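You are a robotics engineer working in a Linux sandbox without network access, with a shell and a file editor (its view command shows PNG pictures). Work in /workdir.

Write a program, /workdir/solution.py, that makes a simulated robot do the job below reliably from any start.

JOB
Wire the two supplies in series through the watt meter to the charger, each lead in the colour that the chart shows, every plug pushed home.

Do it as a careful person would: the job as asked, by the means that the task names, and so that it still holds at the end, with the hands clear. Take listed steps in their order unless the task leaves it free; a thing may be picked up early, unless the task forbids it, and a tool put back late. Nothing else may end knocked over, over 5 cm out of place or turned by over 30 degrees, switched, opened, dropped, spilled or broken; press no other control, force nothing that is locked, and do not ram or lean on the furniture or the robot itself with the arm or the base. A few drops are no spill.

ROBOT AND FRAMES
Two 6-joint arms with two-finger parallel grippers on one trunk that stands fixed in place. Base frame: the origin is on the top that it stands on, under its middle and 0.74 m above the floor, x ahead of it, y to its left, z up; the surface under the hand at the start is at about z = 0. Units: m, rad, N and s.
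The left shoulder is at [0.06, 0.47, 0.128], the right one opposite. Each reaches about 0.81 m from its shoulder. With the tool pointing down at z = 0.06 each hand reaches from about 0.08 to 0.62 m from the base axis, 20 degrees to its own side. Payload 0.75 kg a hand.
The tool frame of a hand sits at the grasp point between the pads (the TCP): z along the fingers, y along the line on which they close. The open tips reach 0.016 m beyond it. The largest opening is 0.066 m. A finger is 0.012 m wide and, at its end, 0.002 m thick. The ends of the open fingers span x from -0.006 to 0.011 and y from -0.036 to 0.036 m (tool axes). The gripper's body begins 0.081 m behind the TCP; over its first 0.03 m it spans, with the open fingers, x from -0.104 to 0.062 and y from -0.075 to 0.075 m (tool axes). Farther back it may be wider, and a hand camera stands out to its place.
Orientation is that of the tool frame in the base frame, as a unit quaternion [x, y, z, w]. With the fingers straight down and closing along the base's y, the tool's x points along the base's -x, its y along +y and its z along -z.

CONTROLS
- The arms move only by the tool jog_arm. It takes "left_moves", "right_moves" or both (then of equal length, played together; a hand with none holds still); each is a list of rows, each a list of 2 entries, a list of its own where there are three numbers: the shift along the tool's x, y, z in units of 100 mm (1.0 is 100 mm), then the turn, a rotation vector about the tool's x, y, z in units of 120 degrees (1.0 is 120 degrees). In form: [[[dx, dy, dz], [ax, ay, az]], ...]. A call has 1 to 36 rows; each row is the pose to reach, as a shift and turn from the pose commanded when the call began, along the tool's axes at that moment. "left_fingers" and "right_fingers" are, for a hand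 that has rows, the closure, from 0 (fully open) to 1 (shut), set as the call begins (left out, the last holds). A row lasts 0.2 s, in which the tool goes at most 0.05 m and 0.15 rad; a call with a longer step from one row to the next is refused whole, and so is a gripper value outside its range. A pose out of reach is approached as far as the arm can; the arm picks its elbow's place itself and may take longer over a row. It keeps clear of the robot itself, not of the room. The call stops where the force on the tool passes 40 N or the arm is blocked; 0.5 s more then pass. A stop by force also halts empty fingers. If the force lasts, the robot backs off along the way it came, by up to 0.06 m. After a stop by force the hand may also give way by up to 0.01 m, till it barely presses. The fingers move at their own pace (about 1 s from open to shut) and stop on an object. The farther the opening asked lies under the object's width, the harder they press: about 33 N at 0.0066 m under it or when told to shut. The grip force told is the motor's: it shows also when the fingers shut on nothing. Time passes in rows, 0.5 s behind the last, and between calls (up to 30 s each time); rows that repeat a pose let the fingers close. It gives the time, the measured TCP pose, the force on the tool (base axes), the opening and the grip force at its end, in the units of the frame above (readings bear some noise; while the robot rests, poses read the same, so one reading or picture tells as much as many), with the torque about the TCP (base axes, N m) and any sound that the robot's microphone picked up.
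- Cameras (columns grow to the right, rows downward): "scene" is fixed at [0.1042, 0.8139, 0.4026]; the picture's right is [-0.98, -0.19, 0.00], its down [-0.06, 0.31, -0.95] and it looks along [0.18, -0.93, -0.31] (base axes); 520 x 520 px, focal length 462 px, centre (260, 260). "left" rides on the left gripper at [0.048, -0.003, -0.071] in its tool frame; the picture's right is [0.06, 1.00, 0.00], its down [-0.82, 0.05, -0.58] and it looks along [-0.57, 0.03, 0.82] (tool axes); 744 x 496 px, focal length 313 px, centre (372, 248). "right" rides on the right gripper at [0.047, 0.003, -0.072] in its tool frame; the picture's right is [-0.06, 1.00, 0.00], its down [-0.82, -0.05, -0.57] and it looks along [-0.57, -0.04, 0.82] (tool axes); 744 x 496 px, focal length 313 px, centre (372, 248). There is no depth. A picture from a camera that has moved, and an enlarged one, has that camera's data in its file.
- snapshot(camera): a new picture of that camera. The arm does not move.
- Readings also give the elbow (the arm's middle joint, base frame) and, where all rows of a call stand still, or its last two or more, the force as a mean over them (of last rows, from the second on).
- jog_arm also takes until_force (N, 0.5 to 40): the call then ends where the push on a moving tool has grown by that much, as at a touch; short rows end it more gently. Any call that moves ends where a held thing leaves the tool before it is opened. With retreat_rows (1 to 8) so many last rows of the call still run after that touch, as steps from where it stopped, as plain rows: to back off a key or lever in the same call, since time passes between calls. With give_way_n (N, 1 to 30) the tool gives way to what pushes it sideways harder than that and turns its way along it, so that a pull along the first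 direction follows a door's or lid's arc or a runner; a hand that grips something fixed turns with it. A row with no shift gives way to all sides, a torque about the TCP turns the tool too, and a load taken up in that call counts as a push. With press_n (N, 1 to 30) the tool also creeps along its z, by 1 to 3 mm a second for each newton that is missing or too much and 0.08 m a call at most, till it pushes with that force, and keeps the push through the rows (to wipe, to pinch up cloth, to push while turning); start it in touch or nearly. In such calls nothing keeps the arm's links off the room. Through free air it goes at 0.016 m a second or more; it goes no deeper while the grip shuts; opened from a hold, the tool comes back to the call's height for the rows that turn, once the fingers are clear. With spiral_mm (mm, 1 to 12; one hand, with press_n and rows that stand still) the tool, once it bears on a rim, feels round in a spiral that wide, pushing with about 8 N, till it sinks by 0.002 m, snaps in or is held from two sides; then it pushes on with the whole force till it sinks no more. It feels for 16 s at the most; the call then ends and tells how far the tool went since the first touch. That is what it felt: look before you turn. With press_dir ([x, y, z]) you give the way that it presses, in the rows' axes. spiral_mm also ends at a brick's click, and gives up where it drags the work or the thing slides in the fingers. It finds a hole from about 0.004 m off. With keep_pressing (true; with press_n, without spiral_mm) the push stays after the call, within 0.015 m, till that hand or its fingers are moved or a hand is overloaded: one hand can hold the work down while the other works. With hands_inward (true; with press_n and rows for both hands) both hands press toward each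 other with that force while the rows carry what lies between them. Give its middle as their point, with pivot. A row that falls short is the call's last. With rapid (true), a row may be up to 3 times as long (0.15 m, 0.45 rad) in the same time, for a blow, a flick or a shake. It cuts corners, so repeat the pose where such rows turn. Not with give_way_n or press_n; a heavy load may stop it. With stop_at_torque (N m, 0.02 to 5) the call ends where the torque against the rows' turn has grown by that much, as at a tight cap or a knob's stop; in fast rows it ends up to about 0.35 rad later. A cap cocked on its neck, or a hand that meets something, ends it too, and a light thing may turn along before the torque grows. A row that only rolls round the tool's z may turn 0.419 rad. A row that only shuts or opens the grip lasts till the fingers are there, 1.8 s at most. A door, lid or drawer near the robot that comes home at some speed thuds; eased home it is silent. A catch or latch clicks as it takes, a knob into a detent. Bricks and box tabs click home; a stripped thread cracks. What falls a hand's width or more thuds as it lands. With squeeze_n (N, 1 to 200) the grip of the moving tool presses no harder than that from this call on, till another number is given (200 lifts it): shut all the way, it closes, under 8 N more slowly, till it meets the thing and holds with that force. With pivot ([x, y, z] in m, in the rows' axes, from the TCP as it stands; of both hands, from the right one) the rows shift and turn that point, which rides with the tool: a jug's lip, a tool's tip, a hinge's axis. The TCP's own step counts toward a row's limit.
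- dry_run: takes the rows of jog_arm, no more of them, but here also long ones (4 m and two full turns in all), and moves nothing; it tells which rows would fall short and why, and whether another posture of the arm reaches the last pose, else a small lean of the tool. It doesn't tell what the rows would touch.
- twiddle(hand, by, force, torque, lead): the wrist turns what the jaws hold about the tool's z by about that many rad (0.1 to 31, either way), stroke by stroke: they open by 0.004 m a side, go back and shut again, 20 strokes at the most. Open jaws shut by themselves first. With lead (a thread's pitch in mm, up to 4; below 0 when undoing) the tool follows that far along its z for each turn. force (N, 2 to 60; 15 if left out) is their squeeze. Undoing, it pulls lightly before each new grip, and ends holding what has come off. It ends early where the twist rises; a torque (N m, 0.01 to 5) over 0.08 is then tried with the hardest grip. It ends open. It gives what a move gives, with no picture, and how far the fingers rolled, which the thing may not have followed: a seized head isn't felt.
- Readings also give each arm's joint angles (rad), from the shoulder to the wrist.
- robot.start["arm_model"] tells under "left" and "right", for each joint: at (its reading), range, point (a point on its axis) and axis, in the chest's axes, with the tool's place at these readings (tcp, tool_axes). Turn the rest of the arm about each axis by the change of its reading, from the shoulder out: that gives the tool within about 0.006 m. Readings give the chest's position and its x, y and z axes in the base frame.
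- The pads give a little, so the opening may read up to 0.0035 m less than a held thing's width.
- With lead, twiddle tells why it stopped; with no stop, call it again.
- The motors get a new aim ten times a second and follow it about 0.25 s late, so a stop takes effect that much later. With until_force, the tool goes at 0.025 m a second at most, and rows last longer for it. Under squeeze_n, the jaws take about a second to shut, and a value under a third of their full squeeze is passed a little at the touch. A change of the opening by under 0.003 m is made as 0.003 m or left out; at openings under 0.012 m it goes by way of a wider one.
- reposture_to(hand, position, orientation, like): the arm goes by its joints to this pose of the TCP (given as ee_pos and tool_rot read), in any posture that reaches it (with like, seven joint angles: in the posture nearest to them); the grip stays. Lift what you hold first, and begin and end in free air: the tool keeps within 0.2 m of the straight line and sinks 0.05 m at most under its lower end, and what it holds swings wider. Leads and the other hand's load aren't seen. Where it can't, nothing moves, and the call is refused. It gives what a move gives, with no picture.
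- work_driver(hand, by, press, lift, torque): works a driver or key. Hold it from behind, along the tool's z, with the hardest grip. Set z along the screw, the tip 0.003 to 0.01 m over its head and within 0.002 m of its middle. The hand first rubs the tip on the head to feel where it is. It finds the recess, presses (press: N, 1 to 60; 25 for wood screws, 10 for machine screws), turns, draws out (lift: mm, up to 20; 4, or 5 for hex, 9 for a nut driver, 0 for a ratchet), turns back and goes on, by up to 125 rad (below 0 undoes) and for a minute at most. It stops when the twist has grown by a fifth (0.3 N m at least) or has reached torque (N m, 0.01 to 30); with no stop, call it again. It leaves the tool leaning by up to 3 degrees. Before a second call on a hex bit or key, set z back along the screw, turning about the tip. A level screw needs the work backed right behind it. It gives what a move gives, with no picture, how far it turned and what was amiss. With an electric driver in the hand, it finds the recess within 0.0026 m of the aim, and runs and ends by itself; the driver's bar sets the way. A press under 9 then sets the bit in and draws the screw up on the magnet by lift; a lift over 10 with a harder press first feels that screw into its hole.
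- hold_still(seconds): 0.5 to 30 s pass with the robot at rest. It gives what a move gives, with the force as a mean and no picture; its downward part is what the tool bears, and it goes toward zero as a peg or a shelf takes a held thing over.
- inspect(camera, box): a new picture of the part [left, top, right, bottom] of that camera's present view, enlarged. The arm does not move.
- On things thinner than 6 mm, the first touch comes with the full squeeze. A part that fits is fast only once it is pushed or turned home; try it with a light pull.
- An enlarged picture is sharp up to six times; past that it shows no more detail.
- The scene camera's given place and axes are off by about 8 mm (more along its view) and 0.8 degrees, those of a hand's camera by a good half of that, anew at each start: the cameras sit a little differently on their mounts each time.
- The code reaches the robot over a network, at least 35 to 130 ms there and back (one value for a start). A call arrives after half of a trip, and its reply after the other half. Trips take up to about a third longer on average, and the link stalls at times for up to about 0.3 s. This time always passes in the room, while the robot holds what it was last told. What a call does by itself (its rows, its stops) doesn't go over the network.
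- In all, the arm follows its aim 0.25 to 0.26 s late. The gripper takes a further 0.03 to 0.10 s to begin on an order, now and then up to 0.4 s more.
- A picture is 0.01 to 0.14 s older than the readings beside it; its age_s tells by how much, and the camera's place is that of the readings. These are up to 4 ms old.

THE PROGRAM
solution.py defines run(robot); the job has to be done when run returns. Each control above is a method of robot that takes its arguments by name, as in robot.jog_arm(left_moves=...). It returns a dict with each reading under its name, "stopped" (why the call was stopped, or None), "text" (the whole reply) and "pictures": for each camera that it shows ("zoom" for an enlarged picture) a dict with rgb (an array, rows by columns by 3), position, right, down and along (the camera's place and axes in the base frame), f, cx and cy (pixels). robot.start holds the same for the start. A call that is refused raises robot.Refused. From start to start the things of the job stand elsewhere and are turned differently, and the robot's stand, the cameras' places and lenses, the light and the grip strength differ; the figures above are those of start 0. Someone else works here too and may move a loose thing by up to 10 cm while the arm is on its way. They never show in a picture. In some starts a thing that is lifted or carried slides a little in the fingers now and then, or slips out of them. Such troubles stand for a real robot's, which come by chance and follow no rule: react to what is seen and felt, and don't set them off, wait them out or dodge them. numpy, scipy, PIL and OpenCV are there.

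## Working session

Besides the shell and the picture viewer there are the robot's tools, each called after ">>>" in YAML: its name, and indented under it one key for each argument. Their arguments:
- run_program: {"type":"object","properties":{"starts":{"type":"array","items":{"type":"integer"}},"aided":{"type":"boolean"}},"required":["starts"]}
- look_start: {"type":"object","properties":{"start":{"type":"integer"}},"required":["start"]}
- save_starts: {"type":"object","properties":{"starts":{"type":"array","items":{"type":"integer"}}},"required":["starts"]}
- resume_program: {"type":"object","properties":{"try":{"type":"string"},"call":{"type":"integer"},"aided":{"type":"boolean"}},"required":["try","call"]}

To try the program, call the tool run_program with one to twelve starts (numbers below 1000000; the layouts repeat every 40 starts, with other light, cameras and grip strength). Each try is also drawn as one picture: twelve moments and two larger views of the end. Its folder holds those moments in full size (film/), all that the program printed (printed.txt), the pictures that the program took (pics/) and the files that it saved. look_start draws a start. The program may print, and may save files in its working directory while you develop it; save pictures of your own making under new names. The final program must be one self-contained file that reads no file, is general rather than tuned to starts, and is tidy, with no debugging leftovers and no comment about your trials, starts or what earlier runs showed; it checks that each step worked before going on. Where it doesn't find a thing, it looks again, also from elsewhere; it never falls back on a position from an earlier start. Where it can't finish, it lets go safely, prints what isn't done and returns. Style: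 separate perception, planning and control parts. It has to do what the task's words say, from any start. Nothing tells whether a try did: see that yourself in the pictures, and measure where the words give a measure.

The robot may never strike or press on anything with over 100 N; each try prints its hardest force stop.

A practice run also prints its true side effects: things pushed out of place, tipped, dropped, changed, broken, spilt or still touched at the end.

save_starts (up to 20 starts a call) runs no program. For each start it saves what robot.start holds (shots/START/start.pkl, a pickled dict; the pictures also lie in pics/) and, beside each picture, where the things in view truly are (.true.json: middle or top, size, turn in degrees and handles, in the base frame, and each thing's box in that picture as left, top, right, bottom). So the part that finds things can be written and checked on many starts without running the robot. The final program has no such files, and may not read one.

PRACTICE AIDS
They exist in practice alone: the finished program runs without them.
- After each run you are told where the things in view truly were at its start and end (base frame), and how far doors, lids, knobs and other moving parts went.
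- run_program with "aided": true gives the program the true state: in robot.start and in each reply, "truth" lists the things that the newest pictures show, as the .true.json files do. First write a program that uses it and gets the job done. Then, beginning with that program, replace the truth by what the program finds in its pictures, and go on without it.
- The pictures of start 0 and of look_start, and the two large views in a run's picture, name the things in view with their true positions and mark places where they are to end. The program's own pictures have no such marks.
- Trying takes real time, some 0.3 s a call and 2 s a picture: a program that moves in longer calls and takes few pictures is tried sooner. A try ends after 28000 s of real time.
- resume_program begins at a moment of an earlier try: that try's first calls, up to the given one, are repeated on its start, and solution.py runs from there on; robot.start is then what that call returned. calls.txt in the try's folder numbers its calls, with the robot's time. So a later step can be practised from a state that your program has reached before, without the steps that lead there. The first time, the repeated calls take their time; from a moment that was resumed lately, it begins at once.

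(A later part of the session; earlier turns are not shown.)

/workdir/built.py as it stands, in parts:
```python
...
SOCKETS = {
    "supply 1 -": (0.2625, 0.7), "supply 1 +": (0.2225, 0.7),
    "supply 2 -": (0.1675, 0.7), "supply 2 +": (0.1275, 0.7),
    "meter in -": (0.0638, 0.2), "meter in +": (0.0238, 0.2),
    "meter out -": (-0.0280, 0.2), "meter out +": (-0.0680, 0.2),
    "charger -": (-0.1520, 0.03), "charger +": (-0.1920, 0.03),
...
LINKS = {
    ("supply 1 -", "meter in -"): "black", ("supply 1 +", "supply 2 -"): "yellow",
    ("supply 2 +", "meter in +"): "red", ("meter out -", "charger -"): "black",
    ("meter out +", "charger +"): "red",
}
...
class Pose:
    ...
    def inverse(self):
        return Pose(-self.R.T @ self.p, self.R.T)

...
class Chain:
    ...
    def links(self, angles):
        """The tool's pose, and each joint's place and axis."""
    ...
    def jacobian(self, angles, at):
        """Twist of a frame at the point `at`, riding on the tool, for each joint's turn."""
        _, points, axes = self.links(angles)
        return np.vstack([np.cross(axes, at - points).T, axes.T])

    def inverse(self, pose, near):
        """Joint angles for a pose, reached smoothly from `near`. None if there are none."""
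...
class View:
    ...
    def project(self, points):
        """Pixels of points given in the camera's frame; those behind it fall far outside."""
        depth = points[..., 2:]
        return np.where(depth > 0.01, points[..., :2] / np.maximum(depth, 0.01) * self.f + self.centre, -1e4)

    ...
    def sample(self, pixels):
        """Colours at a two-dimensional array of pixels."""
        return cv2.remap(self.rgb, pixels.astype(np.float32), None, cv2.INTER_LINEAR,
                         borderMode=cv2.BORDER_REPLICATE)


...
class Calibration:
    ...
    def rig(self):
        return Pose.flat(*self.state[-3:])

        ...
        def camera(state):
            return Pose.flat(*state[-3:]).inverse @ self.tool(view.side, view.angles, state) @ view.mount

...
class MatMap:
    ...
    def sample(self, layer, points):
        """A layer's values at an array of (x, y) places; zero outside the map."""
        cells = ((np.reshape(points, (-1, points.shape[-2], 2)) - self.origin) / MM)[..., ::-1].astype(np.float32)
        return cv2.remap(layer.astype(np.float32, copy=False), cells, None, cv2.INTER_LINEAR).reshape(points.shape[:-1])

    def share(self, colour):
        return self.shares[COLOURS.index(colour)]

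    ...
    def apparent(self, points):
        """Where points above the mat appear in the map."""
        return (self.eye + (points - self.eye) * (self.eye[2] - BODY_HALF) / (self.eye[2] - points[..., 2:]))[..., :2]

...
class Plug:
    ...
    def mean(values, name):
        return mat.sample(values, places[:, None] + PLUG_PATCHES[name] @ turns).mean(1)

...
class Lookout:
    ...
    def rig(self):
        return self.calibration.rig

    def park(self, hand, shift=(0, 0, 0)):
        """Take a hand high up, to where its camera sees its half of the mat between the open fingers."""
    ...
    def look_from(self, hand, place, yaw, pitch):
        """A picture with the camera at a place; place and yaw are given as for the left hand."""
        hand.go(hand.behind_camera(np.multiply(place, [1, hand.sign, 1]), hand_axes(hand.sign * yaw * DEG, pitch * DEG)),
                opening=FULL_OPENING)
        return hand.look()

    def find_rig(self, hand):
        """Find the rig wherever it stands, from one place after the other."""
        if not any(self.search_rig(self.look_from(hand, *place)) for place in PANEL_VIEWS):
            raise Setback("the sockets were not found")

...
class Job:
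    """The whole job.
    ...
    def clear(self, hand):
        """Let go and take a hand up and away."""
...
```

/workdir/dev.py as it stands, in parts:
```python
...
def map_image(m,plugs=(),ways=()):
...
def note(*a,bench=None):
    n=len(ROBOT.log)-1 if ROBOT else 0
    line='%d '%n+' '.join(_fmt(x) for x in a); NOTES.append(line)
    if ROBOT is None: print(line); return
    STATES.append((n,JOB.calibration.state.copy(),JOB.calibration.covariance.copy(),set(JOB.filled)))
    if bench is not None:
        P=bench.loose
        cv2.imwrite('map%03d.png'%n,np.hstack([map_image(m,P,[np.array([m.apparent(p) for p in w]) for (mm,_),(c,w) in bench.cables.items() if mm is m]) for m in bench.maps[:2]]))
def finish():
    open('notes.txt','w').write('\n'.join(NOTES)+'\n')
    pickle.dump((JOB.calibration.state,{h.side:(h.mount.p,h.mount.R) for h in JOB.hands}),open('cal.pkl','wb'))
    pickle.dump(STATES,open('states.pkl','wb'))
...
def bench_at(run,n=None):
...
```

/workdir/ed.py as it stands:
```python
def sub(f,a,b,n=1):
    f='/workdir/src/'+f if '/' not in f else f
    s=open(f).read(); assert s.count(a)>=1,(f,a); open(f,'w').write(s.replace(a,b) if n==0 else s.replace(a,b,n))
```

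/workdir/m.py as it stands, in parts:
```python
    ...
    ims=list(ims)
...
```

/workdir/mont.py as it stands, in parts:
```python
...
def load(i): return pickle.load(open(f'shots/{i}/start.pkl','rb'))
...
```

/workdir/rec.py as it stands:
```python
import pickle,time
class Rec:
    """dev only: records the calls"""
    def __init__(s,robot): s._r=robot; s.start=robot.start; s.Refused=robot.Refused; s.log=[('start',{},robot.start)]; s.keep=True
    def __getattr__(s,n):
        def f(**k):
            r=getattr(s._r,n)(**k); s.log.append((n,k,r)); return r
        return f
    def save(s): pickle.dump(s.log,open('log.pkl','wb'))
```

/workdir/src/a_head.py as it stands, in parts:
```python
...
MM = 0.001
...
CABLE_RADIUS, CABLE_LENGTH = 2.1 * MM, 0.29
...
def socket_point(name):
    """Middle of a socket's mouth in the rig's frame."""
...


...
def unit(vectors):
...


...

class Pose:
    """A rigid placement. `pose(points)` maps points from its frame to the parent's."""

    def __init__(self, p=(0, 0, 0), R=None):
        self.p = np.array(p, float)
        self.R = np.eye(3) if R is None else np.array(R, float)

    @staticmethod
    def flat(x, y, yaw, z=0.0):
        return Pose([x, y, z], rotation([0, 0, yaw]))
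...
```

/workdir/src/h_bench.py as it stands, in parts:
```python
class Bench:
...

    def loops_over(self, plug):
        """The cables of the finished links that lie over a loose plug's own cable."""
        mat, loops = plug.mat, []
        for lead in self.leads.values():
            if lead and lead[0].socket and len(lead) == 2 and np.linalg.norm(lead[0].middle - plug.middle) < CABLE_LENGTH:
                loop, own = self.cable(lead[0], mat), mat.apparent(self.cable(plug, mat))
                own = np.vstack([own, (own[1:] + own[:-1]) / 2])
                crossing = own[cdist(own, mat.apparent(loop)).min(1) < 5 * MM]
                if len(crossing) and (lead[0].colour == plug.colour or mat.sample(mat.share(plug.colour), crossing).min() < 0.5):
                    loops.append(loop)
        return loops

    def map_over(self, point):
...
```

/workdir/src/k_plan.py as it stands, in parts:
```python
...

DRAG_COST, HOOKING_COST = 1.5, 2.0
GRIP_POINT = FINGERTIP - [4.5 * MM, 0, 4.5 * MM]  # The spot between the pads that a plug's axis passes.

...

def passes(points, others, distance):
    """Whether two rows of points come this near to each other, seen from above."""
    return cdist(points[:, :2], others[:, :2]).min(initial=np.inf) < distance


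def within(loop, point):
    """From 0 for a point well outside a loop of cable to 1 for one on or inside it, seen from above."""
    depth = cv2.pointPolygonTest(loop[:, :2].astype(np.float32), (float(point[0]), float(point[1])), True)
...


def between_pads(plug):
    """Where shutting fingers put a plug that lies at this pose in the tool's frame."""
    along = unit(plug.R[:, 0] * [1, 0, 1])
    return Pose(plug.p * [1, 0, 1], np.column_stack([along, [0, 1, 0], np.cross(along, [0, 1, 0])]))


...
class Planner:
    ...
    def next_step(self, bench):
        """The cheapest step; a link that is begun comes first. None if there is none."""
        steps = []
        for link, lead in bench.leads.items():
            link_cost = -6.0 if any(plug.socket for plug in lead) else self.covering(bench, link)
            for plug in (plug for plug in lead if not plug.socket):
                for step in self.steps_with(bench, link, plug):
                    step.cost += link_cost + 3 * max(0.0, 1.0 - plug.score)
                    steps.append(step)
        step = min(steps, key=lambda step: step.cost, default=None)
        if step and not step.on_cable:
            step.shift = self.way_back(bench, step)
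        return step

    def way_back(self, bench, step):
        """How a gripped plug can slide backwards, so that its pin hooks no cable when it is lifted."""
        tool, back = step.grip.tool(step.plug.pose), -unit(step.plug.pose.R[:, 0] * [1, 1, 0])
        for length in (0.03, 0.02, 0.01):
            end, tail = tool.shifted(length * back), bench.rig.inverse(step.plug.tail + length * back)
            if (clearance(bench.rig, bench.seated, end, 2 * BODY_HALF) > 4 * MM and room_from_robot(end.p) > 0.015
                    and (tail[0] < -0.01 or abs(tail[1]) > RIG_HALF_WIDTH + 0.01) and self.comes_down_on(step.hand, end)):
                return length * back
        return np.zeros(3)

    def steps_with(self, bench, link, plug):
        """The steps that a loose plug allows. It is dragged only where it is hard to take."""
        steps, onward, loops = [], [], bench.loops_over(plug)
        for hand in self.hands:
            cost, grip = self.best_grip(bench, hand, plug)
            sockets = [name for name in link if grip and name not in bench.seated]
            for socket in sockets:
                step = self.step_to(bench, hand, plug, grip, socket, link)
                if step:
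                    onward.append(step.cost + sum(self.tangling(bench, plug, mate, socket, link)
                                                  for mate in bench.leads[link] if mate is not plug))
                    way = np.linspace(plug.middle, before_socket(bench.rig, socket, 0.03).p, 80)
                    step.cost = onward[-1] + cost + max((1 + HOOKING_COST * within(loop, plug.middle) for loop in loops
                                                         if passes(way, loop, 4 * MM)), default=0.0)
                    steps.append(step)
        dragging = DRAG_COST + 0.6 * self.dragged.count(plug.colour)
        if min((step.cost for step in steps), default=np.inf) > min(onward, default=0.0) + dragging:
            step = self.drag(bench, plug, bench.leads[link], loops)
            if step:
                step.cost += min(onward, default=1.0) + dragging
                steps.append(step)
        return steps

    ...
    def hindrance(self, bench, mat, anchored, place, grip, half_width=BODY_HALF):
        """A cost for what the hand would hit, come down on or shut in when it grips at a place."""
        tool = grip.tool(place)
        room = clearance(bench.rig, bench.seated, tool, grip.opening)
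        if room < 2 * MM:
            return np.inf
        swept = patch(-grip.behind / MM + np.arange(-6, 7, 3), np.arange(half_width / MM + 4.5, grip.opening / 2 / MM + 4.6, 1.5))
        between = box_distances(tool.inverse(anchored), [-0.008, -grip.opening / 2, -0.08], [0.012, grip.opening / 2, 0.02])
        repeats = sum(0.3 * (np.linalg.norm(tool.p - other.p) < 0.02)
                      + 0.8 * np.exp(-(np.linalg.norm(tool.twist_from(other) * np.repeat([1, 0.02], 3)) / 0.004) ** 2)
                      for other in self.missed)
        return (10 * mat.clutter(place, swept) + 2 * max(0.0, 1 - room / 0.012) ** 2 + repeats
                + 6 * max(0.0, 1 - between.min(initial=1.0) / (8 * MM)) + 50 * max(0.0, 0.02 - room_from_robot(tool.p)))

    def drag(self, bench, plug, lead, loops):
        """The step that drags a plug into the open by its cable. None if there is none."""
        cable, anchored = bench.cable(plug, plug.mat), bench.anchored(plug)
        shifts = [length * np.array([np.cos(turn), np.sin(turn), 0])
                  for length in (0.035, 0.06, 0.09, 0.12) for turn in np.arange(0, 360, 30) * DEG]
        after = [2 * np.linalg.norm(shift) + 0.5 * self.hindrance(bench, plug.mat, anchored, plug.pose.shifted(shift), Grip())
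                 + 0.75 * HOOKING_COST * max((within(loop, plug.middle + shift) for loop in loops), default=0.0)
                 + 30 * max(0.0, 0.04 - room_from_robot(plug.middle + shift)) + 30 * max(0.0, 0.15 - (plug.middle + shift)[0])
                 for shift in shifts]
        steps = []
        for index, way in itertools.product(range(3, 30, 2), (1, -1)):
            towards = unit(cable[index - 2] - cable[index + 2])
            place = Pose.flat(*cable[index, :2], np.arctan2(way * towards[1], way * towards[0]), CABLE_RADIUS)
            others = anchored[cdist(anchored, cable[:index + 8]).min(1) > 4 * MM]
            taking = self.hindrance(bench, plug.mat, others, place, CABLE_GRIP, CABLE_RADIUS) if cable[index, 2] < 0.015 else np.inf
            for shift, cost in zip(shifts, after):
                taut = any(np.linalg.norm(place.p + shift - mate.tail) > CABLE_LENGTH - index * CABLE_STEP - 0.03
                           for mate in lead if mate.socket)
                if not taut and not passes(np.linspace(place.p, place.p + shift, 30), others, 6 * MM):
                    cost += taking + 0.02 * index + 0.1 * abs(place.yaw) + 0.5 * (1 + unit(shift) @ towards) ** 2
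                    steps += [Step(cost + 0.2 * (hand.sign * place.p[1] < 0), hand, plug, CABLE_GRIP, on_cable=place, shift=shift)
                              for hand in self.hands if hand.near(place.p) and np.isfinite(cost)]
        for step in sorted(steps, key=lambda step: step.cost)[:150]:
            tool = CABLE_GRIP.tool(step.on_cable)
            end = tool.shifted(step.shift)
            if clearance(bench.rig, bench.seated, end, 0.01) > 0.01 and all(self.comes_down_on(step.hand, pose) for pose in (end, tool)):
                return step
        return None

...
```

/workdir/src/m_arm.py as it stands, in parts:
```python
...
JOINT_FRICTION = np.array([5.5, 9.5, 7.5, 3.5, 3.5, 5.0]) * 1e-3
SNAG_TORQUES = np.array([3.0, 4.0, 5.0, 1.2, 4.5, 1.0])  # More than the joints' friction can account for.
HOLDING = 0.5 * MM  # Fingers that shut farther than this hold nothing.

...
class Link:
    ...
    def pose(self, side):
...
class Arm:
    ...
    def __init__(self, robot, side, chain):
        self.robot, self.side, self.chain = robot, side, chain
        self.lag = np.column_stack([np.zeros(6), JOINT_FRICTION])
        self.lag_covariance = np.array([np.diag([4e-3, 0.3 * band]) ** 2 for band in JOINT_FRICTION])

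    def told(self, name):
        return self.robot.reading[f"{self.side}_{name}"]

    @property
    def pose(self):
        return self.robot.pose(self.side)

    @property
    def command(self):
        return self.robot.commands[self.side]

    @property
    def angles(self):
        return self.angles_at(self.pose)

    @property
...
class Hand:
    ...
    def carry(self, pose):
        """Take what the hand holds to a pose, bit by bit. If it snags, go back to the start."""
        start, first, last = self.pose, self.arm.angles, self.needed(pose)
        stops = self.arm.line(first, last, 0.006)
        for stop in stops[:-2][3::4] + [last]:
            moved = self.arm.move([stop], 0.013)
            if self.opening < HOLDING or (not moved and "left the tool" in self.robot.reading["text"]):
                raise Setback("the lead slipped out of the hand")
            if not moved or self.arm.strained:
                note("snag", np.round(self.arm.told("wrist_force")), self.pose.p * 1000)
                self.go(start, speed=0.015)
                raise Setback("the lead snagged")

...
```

View /workdir/tmp/a.png

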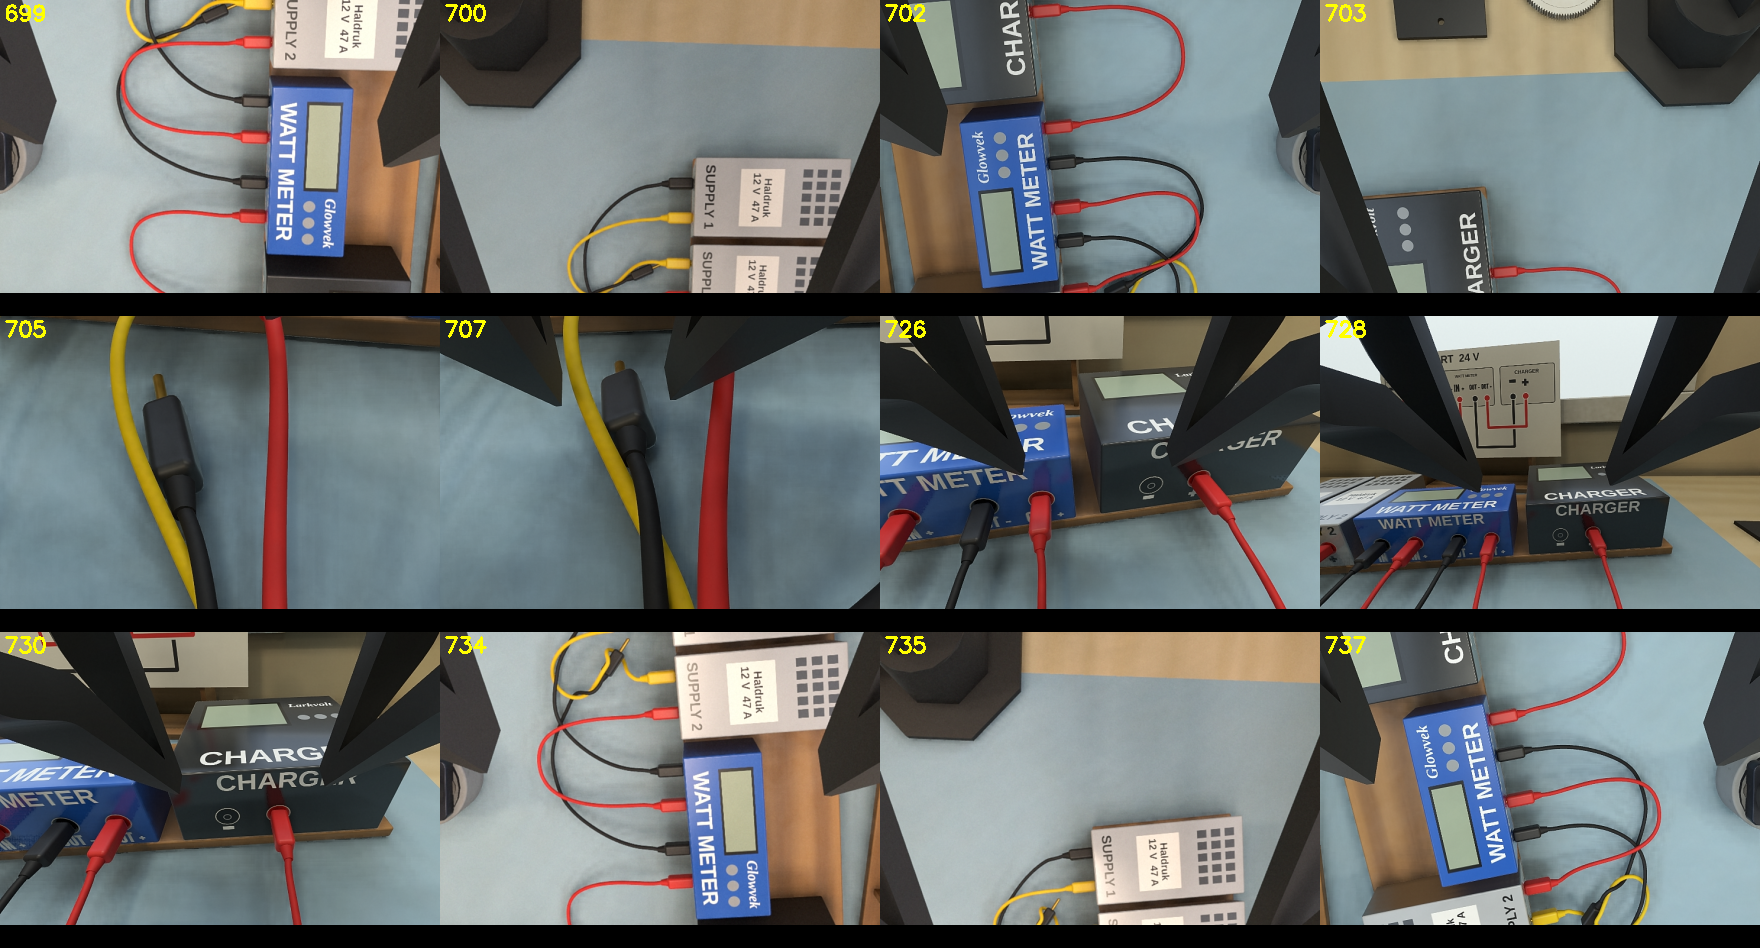

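```bash
cd /workdir && cp -r src old/src_ctx7 && python3 - <<'EOF'
from ed import sub
sub('h_bench.py','''    def loops_over(self, plug):
        """The cables of the finished links that lie over a loose plug's own cable."""
        mat, loops = plug.mat, []
        for lead in self.leads.values():
            if lead and lead[0].socket and len(lead) == 2 and np.linalg.norm(lead[0].middle - plug.middle) < CABLE_LENGTH:
                loop, own = self.cable(lead[0], mat), mat.apparent(self.cable(plug, mat))
                own = np.vstack([own, (own[1:] + own[:-1]) / 2])
                crossing = own[cdist(own, mat.apparent(loop)).min(1) < 5 * MM]
                if len(crossing) and (lead[0].colour == plug.colour or mat.sample(mat.share(plug.colour), crossing).min() < 0.5):
                    loops.append(loop)
        return loops
''','''    def cables_over(self, plug):
        """The cables that lie over a loose plug's own, by their links."""
        mat, cables = plug.mat, {}
        own = mat.apparent(self.cable(plug, mat))
        own = np.vstack([own, (own[1:] + own[:-1]) / 2])
        hidden = mat.sample(mat.share(plug.colour), own) < 0.5
        for link, lead in self.leads.items():
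            if len(lead) == 2 and plug not in lead and np.linalg.norm(lead[0].middle - plug.middle) < CABLE_LENGTH:
                cable = self.cable(lead[0], mat)
                if passes(own[hidden | (lead[0].colour == plug.colour)], mat.apparent(cable), 5 * MM):
                    cables[link] = cable
        return cables
''')
sub('k_plan.py','''def passes(points, others, distance):
    """Whether two rows of points come this near to each other, seen from above."""
    return cdist(points[:, :2], others[:, :2]).min(initial=np.inf) < distance


''','')
sub('a_head.py','''class Pose:
''','''def passes(points, others, distance):
    """Whether two rows of points come this near to each other, seen from above."""
    return cdist(points[:, :2], others[:, :2]).min(initial=np.inf) < distance


class Pose:
''')
sub('k_plan.py','''DRAG_COST, HOOKING_COST = 1.5, 2.0
''','''BEGUN_COST, BURIED_COST, DRAG_COST = -6.0, 1.5, 1.5
NESTED_COST, NEIGHBOUR_COST, FAR_COST = 0.5, 2.0, 12.0
''')
sub('k_plan.py','''def between_pads(plug):''','''def hanging_loop(rig, link):
    """Where a link's cable hangs once both its plugs are in, seen from above."""
    left, right = (socket_point(name)[1] for name in link)
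    turn, depth = np.linspace(0, np.pi, 40), min(0.205 - 0.38 * (left - right), 0.158)
    across = (left + right + (left - right) * np.cos(turn)) / 2
    return rig(np.column_stack([-depth * np.abs(np.sin(turn)) ** 0.7, across, 0 * turn]))


def hooking_cost(link, other):
    """How bad it is if the lead for the other link gets hooked in this link's loop.

    From a loop that hangs far from its own sockets, a hooked lead doesn't reach them.
    """
    left, right, other_left, other_right = (socket_point(name)[1] for name in link + other)
    if right < other_right and other_left < left:
        return NESTED_COST
    return NEIGHBOUR_COST if max(right - other_left, other_right - left) < 0.07 else FAR_COST


def between_pads(plug):''')
sub('k_plan.py','''        """The cheapest step; a link that is begun comes first. None if there is none."""
        steps = []
        for link, lead in bench.leads.items():
            link_cost = -6.0 if any(plug.socket for plug in lead) else self.covering(bench, link)
            for plug in (plug for plug in lead if not plug.socket):
                for step in self.steps_with(bench, link, plug):
                    step.cost += link_cost + 3 * max(0.0, 1.0 - plug.score)
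''','''        """The cheapest step. None if there is none."""
        steps = []
        for link, lead in bench.leads.items():
            for plug in (plug for plug in lead if not plug.socket):
                for step in self.steps_with(bench, link, plug):
                    step.cost += self.link_cost(bench, link) + 3 * max(0.0, 1.0 - plug.score)
''')
sub('k_plan.py','''        steps, onward, loops = [], [], bench.loops_over(plug)
''','''        steps, onward, over = [], [], bench.cables_over(plug)
        loops = [(hooking_cost(other, link), cable) for other, cable in over.items() if bench.leads[other][0].socket]
''')
sub('k_plan.py','''                    step.cost = onward[-1] + cost + max((1 + HOOKING_COST * within(loop, plug.middle) for loop in loops
                                                         if passes(way, loop, 4 * MM)), default=0.0)
                    steps.append(step)
''','''                    step.cost = onward[-1] + cost + max((1 + hooking * within(loop, plug.middle) for hooking, loop in loops
                                                         if passes(way, loop, 4 * MM)), default=0.0)
                    steps.append(step)
''')
sub('k_plan.py','''                steps.append(step)
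        return steps

    @staticmethod
    def covering(bench, link):
        """A cost for the other leads' plugs that this link's cable will hang round.

        It is less for those whose own sockets lie within the link.
        """
        left, right = (socket_point(name)[1] for name in link)
        turn = np.linspace(0, np.pi, 40)
        depth = min(0.205 - 0.38 * (left - right), 0.158)
        loop = bench.rig(np.column_stack([-depth * np.abs(np.sin(turn)) ** 0.7,
                                          (left + right + (left - right) * np.cos(turn)) / 2, 0 * turn]))
        return sum((0.5 if all(right < socket_point(name)[1] < left for name in other) else 2.0) * within(loop, plug.middle)
                   for other, lead in bench.leads.items() if other != link for plug in lead if not plug.socket)
''','''                steps.append(step)
        for step in steps:
            step.cost += BURIED_COST * (len(over) > len(loops))
        return steps

    @staticmethod
    def link_cost(bench, link):
        """A cost for the other leads' plugs that this link's cable will hang round.

        A link that is begun comes first, unless a plug that belongs far away has to be taken out of its loop.
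        """
        loop, begun = hanging_loop(bench.rig, link), any(plug.socket for plug in bench.leads[link])
        covered = [(hooking_cost(link, other), within(loop, plug.middle))
                   for other, lead in bench.leads.items() if other != link for plug in lead if not plug.socket]
        return BEGUN_COST * begun + sum(cost * share for cost, share in covered if cost == FAR_COST or not begun)
''')
sub('k_plan.py','''0.75 * HOOKING_COST * max((within(loop, plug.middle + shift) for loop in loops), default=0.0)''','''0.75 * max((hooking * within(loop, plug.middle + shift) for hooking, loop in loops), default=0.0)''')
sub('k_plan.py','''+ 6 * max(0.0, 1 - between.min(initial=1.0) / (8 * MM)) +''','''+ np.interp(between.min(initial=1.0), [0, 2 * MM, 8 * MM], [10, 4.5, 0]) +''')
sub('k_plan.py','''range(3, 30, 2)''','''range(3, 38, 2)''')
sub('k_plan.py','''if cable[index, 2] < 0.015 else''','''if cable[index, 2] < 0.018 else''')
sub('m_arm.py','''    @property
    def strained(self):
        torques = np.r_[self.told("wrist_force"), self.told("ft_torque")] @ self.chain.jacobian(self.angles, self.pose.p)
        return bool(np.any(np.abs(torques) > SNAG_TORQUES))
''','''    def held_back(self, way):
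        """Whether something pulls at the tool as it goes this way."""
        wrench = np.r_[self.told("wrist_force"), self.told("ft_torque")]
        torques = wrench @ self.chain.jacobian(self.angles, self.pose.p)
        return bool(np.any(np.abs(torques) > SNAG_TORQUES) or -wrench[:3] @ unit(way) > SNAG_FORCE)
''')
sub('m_arm.py','''SNAG_TORQUES = np.array([3.0, 4.0, 5.0, 1.2, 4.5, 1.0])  # More than the joints' friction can account for.
''','''# More than the joints' friction can account for:
SNAG_FORCE, SNAG_TORQUES = 11.0, np.array([2.4, 3.6, 4.5, 1.0, 4.0, 0.8])
''')
sub('m_arm.py','''self.arm.strained''','''self.arm.held_back(pose.p - start.p)''')
EOF
grep -n "loops_over\|HOOKING\|strained" src/*.py *.py | grep -v "^built\|^solution"; cat > tmp/x.py <<'EOF'
from dev import *
import dev
for run in sorted(glob.glob('runs/031_*')+glob.glob('runs/021_*')):
    n=int(sorted(glob.glob(run+'/map*.png'))[0][-7:-4])
    dev.NOTES.clear()
    import io,contextlib
    with contextlib.redirect_stdout(io.StringIO()):
        job,bench=bench_at(run,n)
        t=time.time(); s=job.planner.next_step(bench); t=time.time()-t
    L=list(bench.leads)
    print(run[5:],'%.1fs'%t,' '.join('%s:%.1f<%s'%('ABCDE'[i],job.planner.link_cost(bench,l),''.join(sorted({'ABCDE'[L.index(o)] for p in bench.leads[l] for o in bench.cables_over(p)}))) for i,l in enumerate(L)),'|',s.hand.side,s.plug.colour,s.socket,'%.1f'%s.cost)
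EOF
python3 - < tmp/x.py
```

```text
021_start121 4.2s A:0.0< B:2.0<D C:4.0< D:2.0<B E:15.1< | left black supply 1 - 0.1
021_start125 3.4s A:0.6<B B:2.0<A C:4.6< D:2.0< E:24.0< | right black charger - 2.1
021_start130 3.7s A:1.0< B:0.0< C:4.0< D:4.0< E:12.0< | left yellow supply 1 + 0.5
021_start134 3.4s A:13.0<B B:0.8<A C:5.0< D:4.0< E:12.0< | left yellow supply 1 + 2.3
021_start136 3.4s A:0.6<B B:0.0<A C:2.0< D:4.0< E:12.0< | left yellow supply 1 + 1.7
021_start138 4.7s A:13.0<B B:1.9<A C:4.0< D:3.5< E:12.0< | right black charger - 3.5
021_start141 3.9s A:13.0< B:0.0< C:2.6<D D:1.1<C E:0.0< | right red meter out + 0.1
021_start143 3.4s A:12.0< B:0.0< C:4.5< D:4.0<B E:12.0< | left yellow supply 1 + 0.0
021_start144 4.1s A:0.5< B:2.0< C:4.0< D:2.7<C E:9.9< | left black meter in - 0.6
021_start146 4.7s A:12.2< B:1.5<D C:7.1< D:2.0< E:24.0< | left yellow supply 1 + 1.8
021_start150 6.6s A:0.5<B B:2.0<A C:5.2< D:3.6< E:24.0< | left black meter in - 2.0
021_start152 5.6s A:0.9< B:2.0< C:4.1< D:2.0< E:24.0< | left black meter in - 0.9
031_start161 6.2s A:0.0< B:2.0<D C:4.0< D:2.0<B E:16.7< | left black supply 1 - 0.0
031_start165 4.8s A:0.6<B B:2.0<A C:4.4< D:2.0< E:24.0< | right black charger - 2.0
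031_start181 4.9s A:13.0< B:0.0< C:2.6<D D:1.1< E:0.0< | right red meter out + 0.0
031_start186 6.9s A:12.1< B:0.9< C:6.9< D:2.0<B E:23.3< | left yellow supply 1 + 1.1
031_start190 7.1s A:0.5<B B:2.0<A C:5.5< D:3.6< E:24.0< | left black meter in - 2.0
031_start192 5.5s A:0.9< B:2.0< C:4.2< D:2.2< E:24.0< | left black meter in - 0.9
```

```bash
cd /workdir && cat > tmp/x.py <<'EOF'
from dev import *
import dev,io,contextlib
ims=[]
for run in ['runs/021_start125','runs/021_start134','runs/021_start136','runs/021_start143','runs/021_start150','runs/031_start161']:
    n=int(sorted(glob.glob(run+'/map*.png'))[0][-7:-4])
    with contextlib.redirect_stdout(io.StringIO()):
        job,bench=bench_at(run,n)
    L=list(bench.leads)
    for i,l in enumerate(L):
        for p in bench.leads[l]:
            mat=p.mat; own=mat.apparent(bench.cable(p,mat)); own=np.vstack([own,(own[1:]+own[:-1])/2])
            for j,o in enumerate(L):
                lead=bench.leads[o]
                if o!=l and np.linalg.norm(lead[0].middle-p.middle)<.29:
                    c=mat.apparent(bench.cable(lead[0],mat)); x=own[cdist(own,c).min(1)<5*MM]
                    if len(x):
                        a=mat.sample(mat.share(p.colour),x); b=mat.sample(mat.share(lead[0].colour),x)
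                        print(run[9:],'ABCDE'[i],'under','ABCDE'[j],len(x),'own min %.2f other max %.2f diff max %.2f'%(a.min(),b.max(),(b-a).max()))
    m=bench.maps[0]; im=map_image(m,[],[])[90:420,60:520]; ims.append(im)
cv2.imwrite('tmp/a.png',np.vstack([np.hstack(ims[:3]),np.hstack(ims[3:])]))
EOF
python3 - < tmp/x.py
```

```text
start125 A under B 8 own min 0.00 other max 1.00 diff max 1.00
start125 A under B 54 own min 0.00 other max 1.00 diff max 1.00
start125 B under A 8 own min 0.08 other max 0.85 diff max 0.77
start125 B under A 8 own min 0.07 other max 0.93 diff max 0.87
start134 A under B 5 own min 0.23 other max 0.49 diff max 0.26
start134 A under B 5 own min 0.35 other max 0.36 diff max 0.01
start134 B under A 5 own min 0.30 other max 0.53 diff max 0.15
start134 B under A 4 own min 0.21 other max 0.83 diff max 0.62
start136 A under B 16 own min 0.00 other max 1.00 diff max 1.00
start136 A under B 19 own min 0.00 other max 1.00 diff max 1.00
start136 B under A 14 own min 0.06 other max 0.98 diff max 0.93
start136 B under A 14 own min 0.00 other max 1.00 diff max 1.00
start143 B under D 4 own min 1.00 other max 0.00 diff max -1.00
start143 B under D 4 own min 1.00 other max 0.00 diff max -1.00
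start143 D under B 4 own min 0.00 other max 1.00 diff max 1.00
start143 D under B 4 own min 0.00 other max 1.00 diff max 1.00
start150 A under B 29 own min 0.00 other max 1.00 diff max 1.00
start150 A under B 24 own min 0.00 other max 1.00 diff max 1.00
start150 B under A 29 own min 0.01 other max 1.00 diff max 0.99
start150 B under A 30 own min 0.00 other max 1.00 diff max 1.00
start161 B under D 4 own min 0.22 other max 0.37 diff max 0.15
start161 B under D 4 own min 0.17 other max 0.49 diff max 0.31
start161 D under B 4 own min 0.47 other max 0.22 diff max -0.24
start161 D under B 4 own min 0.24 other max 0.20 diff max -0.04
```

View /workdir/tmp/a.png

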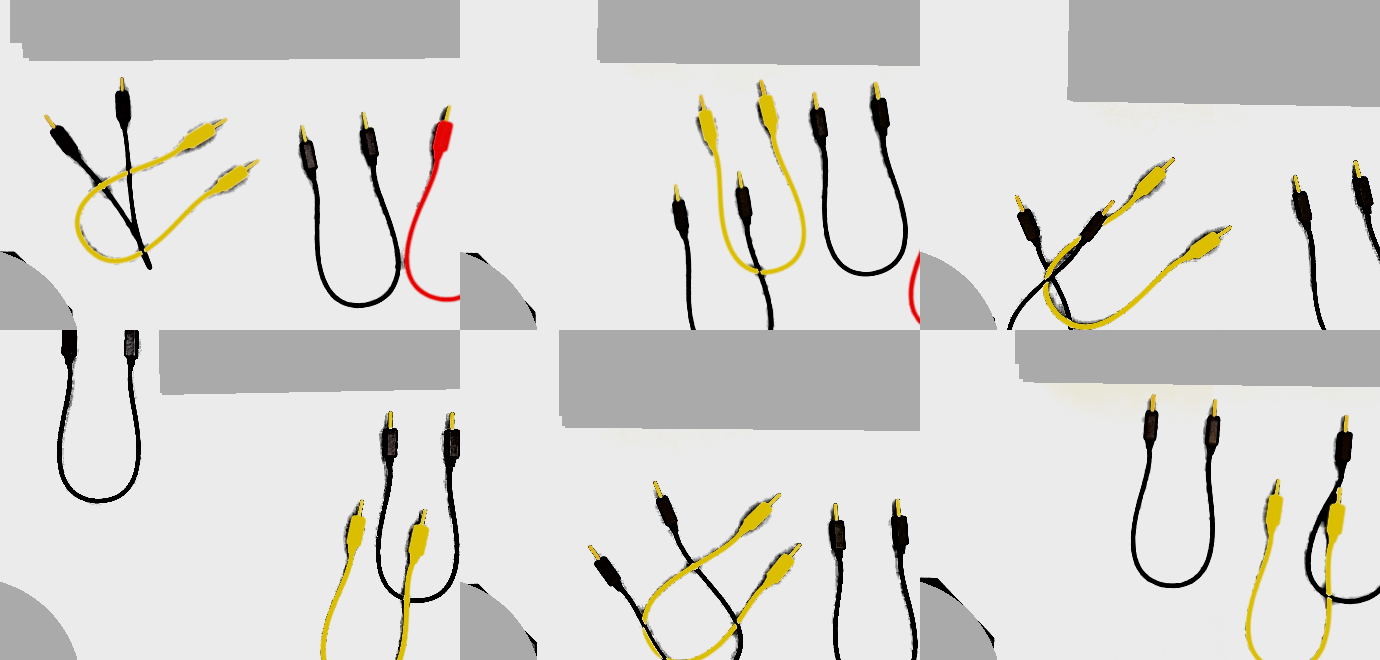

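```bash
cd /workdir && cat src/b_view.py; python3 - <<'EOF'
import cv2,numpy as np,json,glob
a=cv2.imread('runs/032_start207/pics/011_left.png')[::-1,::-1]; b=cv2.imread('runs/032_start204/pics/028_right.png')[::-1,::-1]
c=cv2.imread('runs/032_start204/pics/011_left.png')[::-1,::-1]; d=cv2.imread('runs/032_start206/pics/013_left.png')[::-1,::-1]
cv2.imwrite('tmp/a.png',np.vstack([np.hstack([a,b]),np.hstack([c,d])]))
for k in range(40):
    T={t['name']:t for cam in ('scene','left','right') for t in json.load(open(f'shots/{k}/pics/000_{cam}.true.json'))['things']}
    c,r=T.get('wiring chart'),T.get('charging rig')
    if c and r: print(k,c['centre'],c['size'],c['yaw'],r['centre'],r['yaw'])
EOF
```

```text
# ======================================================================================
# Perception: pictures
# ======================================================================================

class View:
    """One picture with its lens, and its camera's pose as the arm reads it.

    A hand adds its joint angles, its opening, the camera's mount and the camera's true pose.
    """

    def __init__(self, picture):
        self.rgb = np.ascontiguousarray(picture["rgb"][..., :3], np.float32)
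        self.f = float(picture["f"])
        self.centre = np.array([picture["cx"], picture["cy"]], float) - 0.5
        axes = np.column_stack([picture["right"], picture["down"], picture["along"]])
        self.read = Pose(picture["position"], Rotation.from_matrix(axes).as_matrix())

    def project(self, points):
        """Pixels of points given in the camera's frame; those behind it fall far outside."""
        depth = points[..., 2:]
        return np.where(depth > 0.01, points[..., :2] / np.maximum(depth, 0.01) * self.f + self.centre, -1e4)

    def rays(self, pixels):
        flat = (pixels - self.centre) / self.f
        return np.concatenate([flat, np.ones_like(flat[..., :1])], -1)

    def shows(self, pixels, margin=1):
        size = np.array(self.rgb.shape[1::-1])
        return np.all((pixels >= margin) & (pixels <= size - 1 - margin), -1)

    def sample(self, pixels):
        """Colours at a two-dimensional array of pixels."""
        return cv2.remap(self.rgb, pixels.astype(np.float32), None, cv2.INTER_LINEAR,
                         borderMode=cv2.BORDER_REPLICATE)


def numeric_jacobian(residuals, pose):
    """Residuals at a pose and their derivatives by its twist."""
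    base = residuals(pose)
    return base, np.column_stack([(residuals(pose.moved(step)) - base) / 1e-5 for step in np.eye(6) * 1e-5])


def robust_pose_fit(residuals, pose, prior, prior_weight, rounds=6):
    """Fit a pose to residuals given in standard deviations, some of which are outliers.

    Returns the pose, the information that the residuals alone hold, and their weights.
    """
    for step in range(rounds):
        values, jacobian = numeric_jacobian(residuals, pose)
        scale = 1.5 * 2.0 ** max(0, rounds - 4 - step)
        weights = 1 / (1 + (values / scale) ** 2) ** 2
        information = jacobian.T @ (jacobian * weights[:, None])
        gradient = jacobian.T @ (values * weights) + prior_weight @ pose.twist_from(prior)
        pose = pose.moved(-np.linalg.solve(information + prior_weight, gradient))
    return pose, information, weights


def parabola_peaks(scores):
    """Place and height of each row's highest value, between samples."""
    best = np.clip(scores.argmax(1), 1, scores.shape[1] - 2)
    low, mid, high = (scores[np.arange(len(scores)), best + k] for k in (-1, 0, 1))
    shift = np.clip((high - low) / np.maximum(2 * (2 * mid - low - high), 1e-9), -1, 1)
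    return best + shift, np.where((mid >= low) & (mid >= high), mid, 0.0)

4 [0.613, 0.02, 0.162] [0.42, 0.09, 0.323] -90.0 [0.456, 0.034, 0.043] -88.0
6 [0.618, 0.036, 0.162] [0.42, 0.09, 0.323] -90.0 [0.455, 0.037, 0.043] -92.0
7 [0.563, 0.031, 0.162] [0.42, 0.09, 0.323] -90.0 [0.405, 0.018, 0.043] -88.0
11 [0.608, 0.039, 0.162] [0.42, 0.09, 0.323] -89.0 [0.452, 0.028, 0.043] -90.0
26 [0.613, 0.02, 0.162] [0.42, 0.09, 0.323] -90.0 [0.458, 0.033, 0.043] -91.0
32 [0.615, -0.012, 0.162] [0.42, 0.09, 0.323] -90.0 [0.456, 0.042, 0.043] -89.0
```

View /workdir/tmp/a.png

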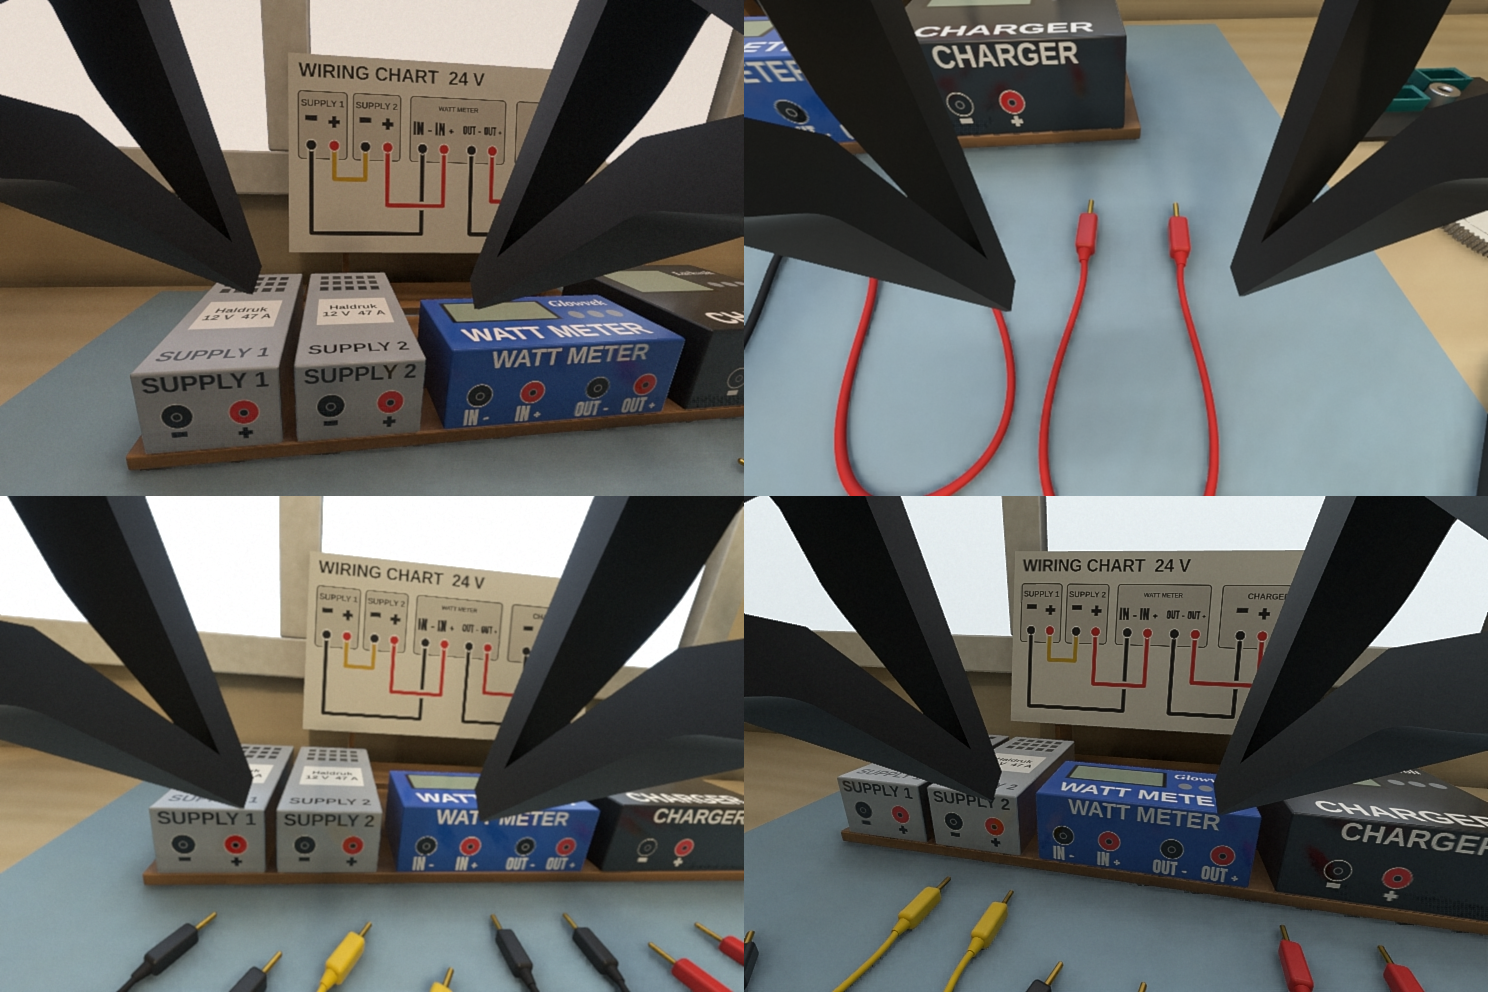

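```bash
cd /workdir && cat > src/h_chart.py <<'EOF'


# ======================================================================================
# Perception: the wiring chart
# ======================================================================================

CHART_BEHIND = 0.245  # From the rig's panel to the chart.


def chart_ink(view, rig):
    """The upright plane of the chart, left to right and top down, as shares of the paper's light."""
    z, y = np.mgrid[0.28:0.12:-MM, 0.36:-0.30:-MM]
    points = np.stack([np.full_like(y, rig.p[0] + CHART_BEHIND), y, z], -1)
    image = cv2.blur(view.sample(view.project(view.camera.inverse(points))), (3, 3))
    paper = cv2.morphologyEx(image, cv2.MORPH_CLOSE, np.ones((1, 15), np.uint8))
    return (image + 5) / (paper + 5)


def ink_colour(shares):
    """The colour of a line, from how much of the paper's red, green and blue it swallows."""
    red, green, blue = 1 - shares
    return "black" if red > 0.7 * blue else "red" if green > 0.75 * blue else "yellow"


def chart_colours(view, rig):
    """Each link's colour, from the ten lines that leave the chart's terminals. None if they aren't made out."""
    ink, readings = chart_ink(view, rig), []
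    upright_lines = ndimage.binary_opening(ink[..., 2] < 0.6, np.ones((14, 1)))
    for shares, row in zip(ink, upright_lines):
        lines = ndimage.find_objects(ndimage.label(row)[0])
        if len(lines) == len(SOCKETS):
            colours = {name: ink_colour(shares[line].mean(0)) for name, line in zip(SOCKETS, lines)}
            if all(colours[left] == colours[right] for left, right in LINKS):
                readings.append(tuple(colours[left] for left, _ in LINKS))
    note("chart", len(readings), set(readings))
    best = max(readings, key=readings.count, default=None)
    return dict(zip(LINKS, best)) if readings.count(best) >= 8 else None
EOF
cat > solution.py <<'EOF'
import sys; sys.path.insert(0,'/workdir')
import dev
from dev import *
from rec import Rec
def run(robot):
    robot=Rec(robot); dev.ROBOT=robot
    job=dev.Job(robot); dev.JOB=job
    try:
        lo=job.lookout; h=job.hands[0]
        lo.park(job.hands[1]); lo.find_rig(h)
        for y in (0.03,0.09,-0.02):
            try:
                v=lo.look_from(h,[0.13,y,0.2],0,38); print(y,chart_colours(v,job.rig) and list(chart_colours(v,job.rig).values()),job.rig.p.round(2))
            except Setback as s: print(y,s)
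    finally:
        robot.save(); dev.finish()
EOF
```

```text
(no output)
```

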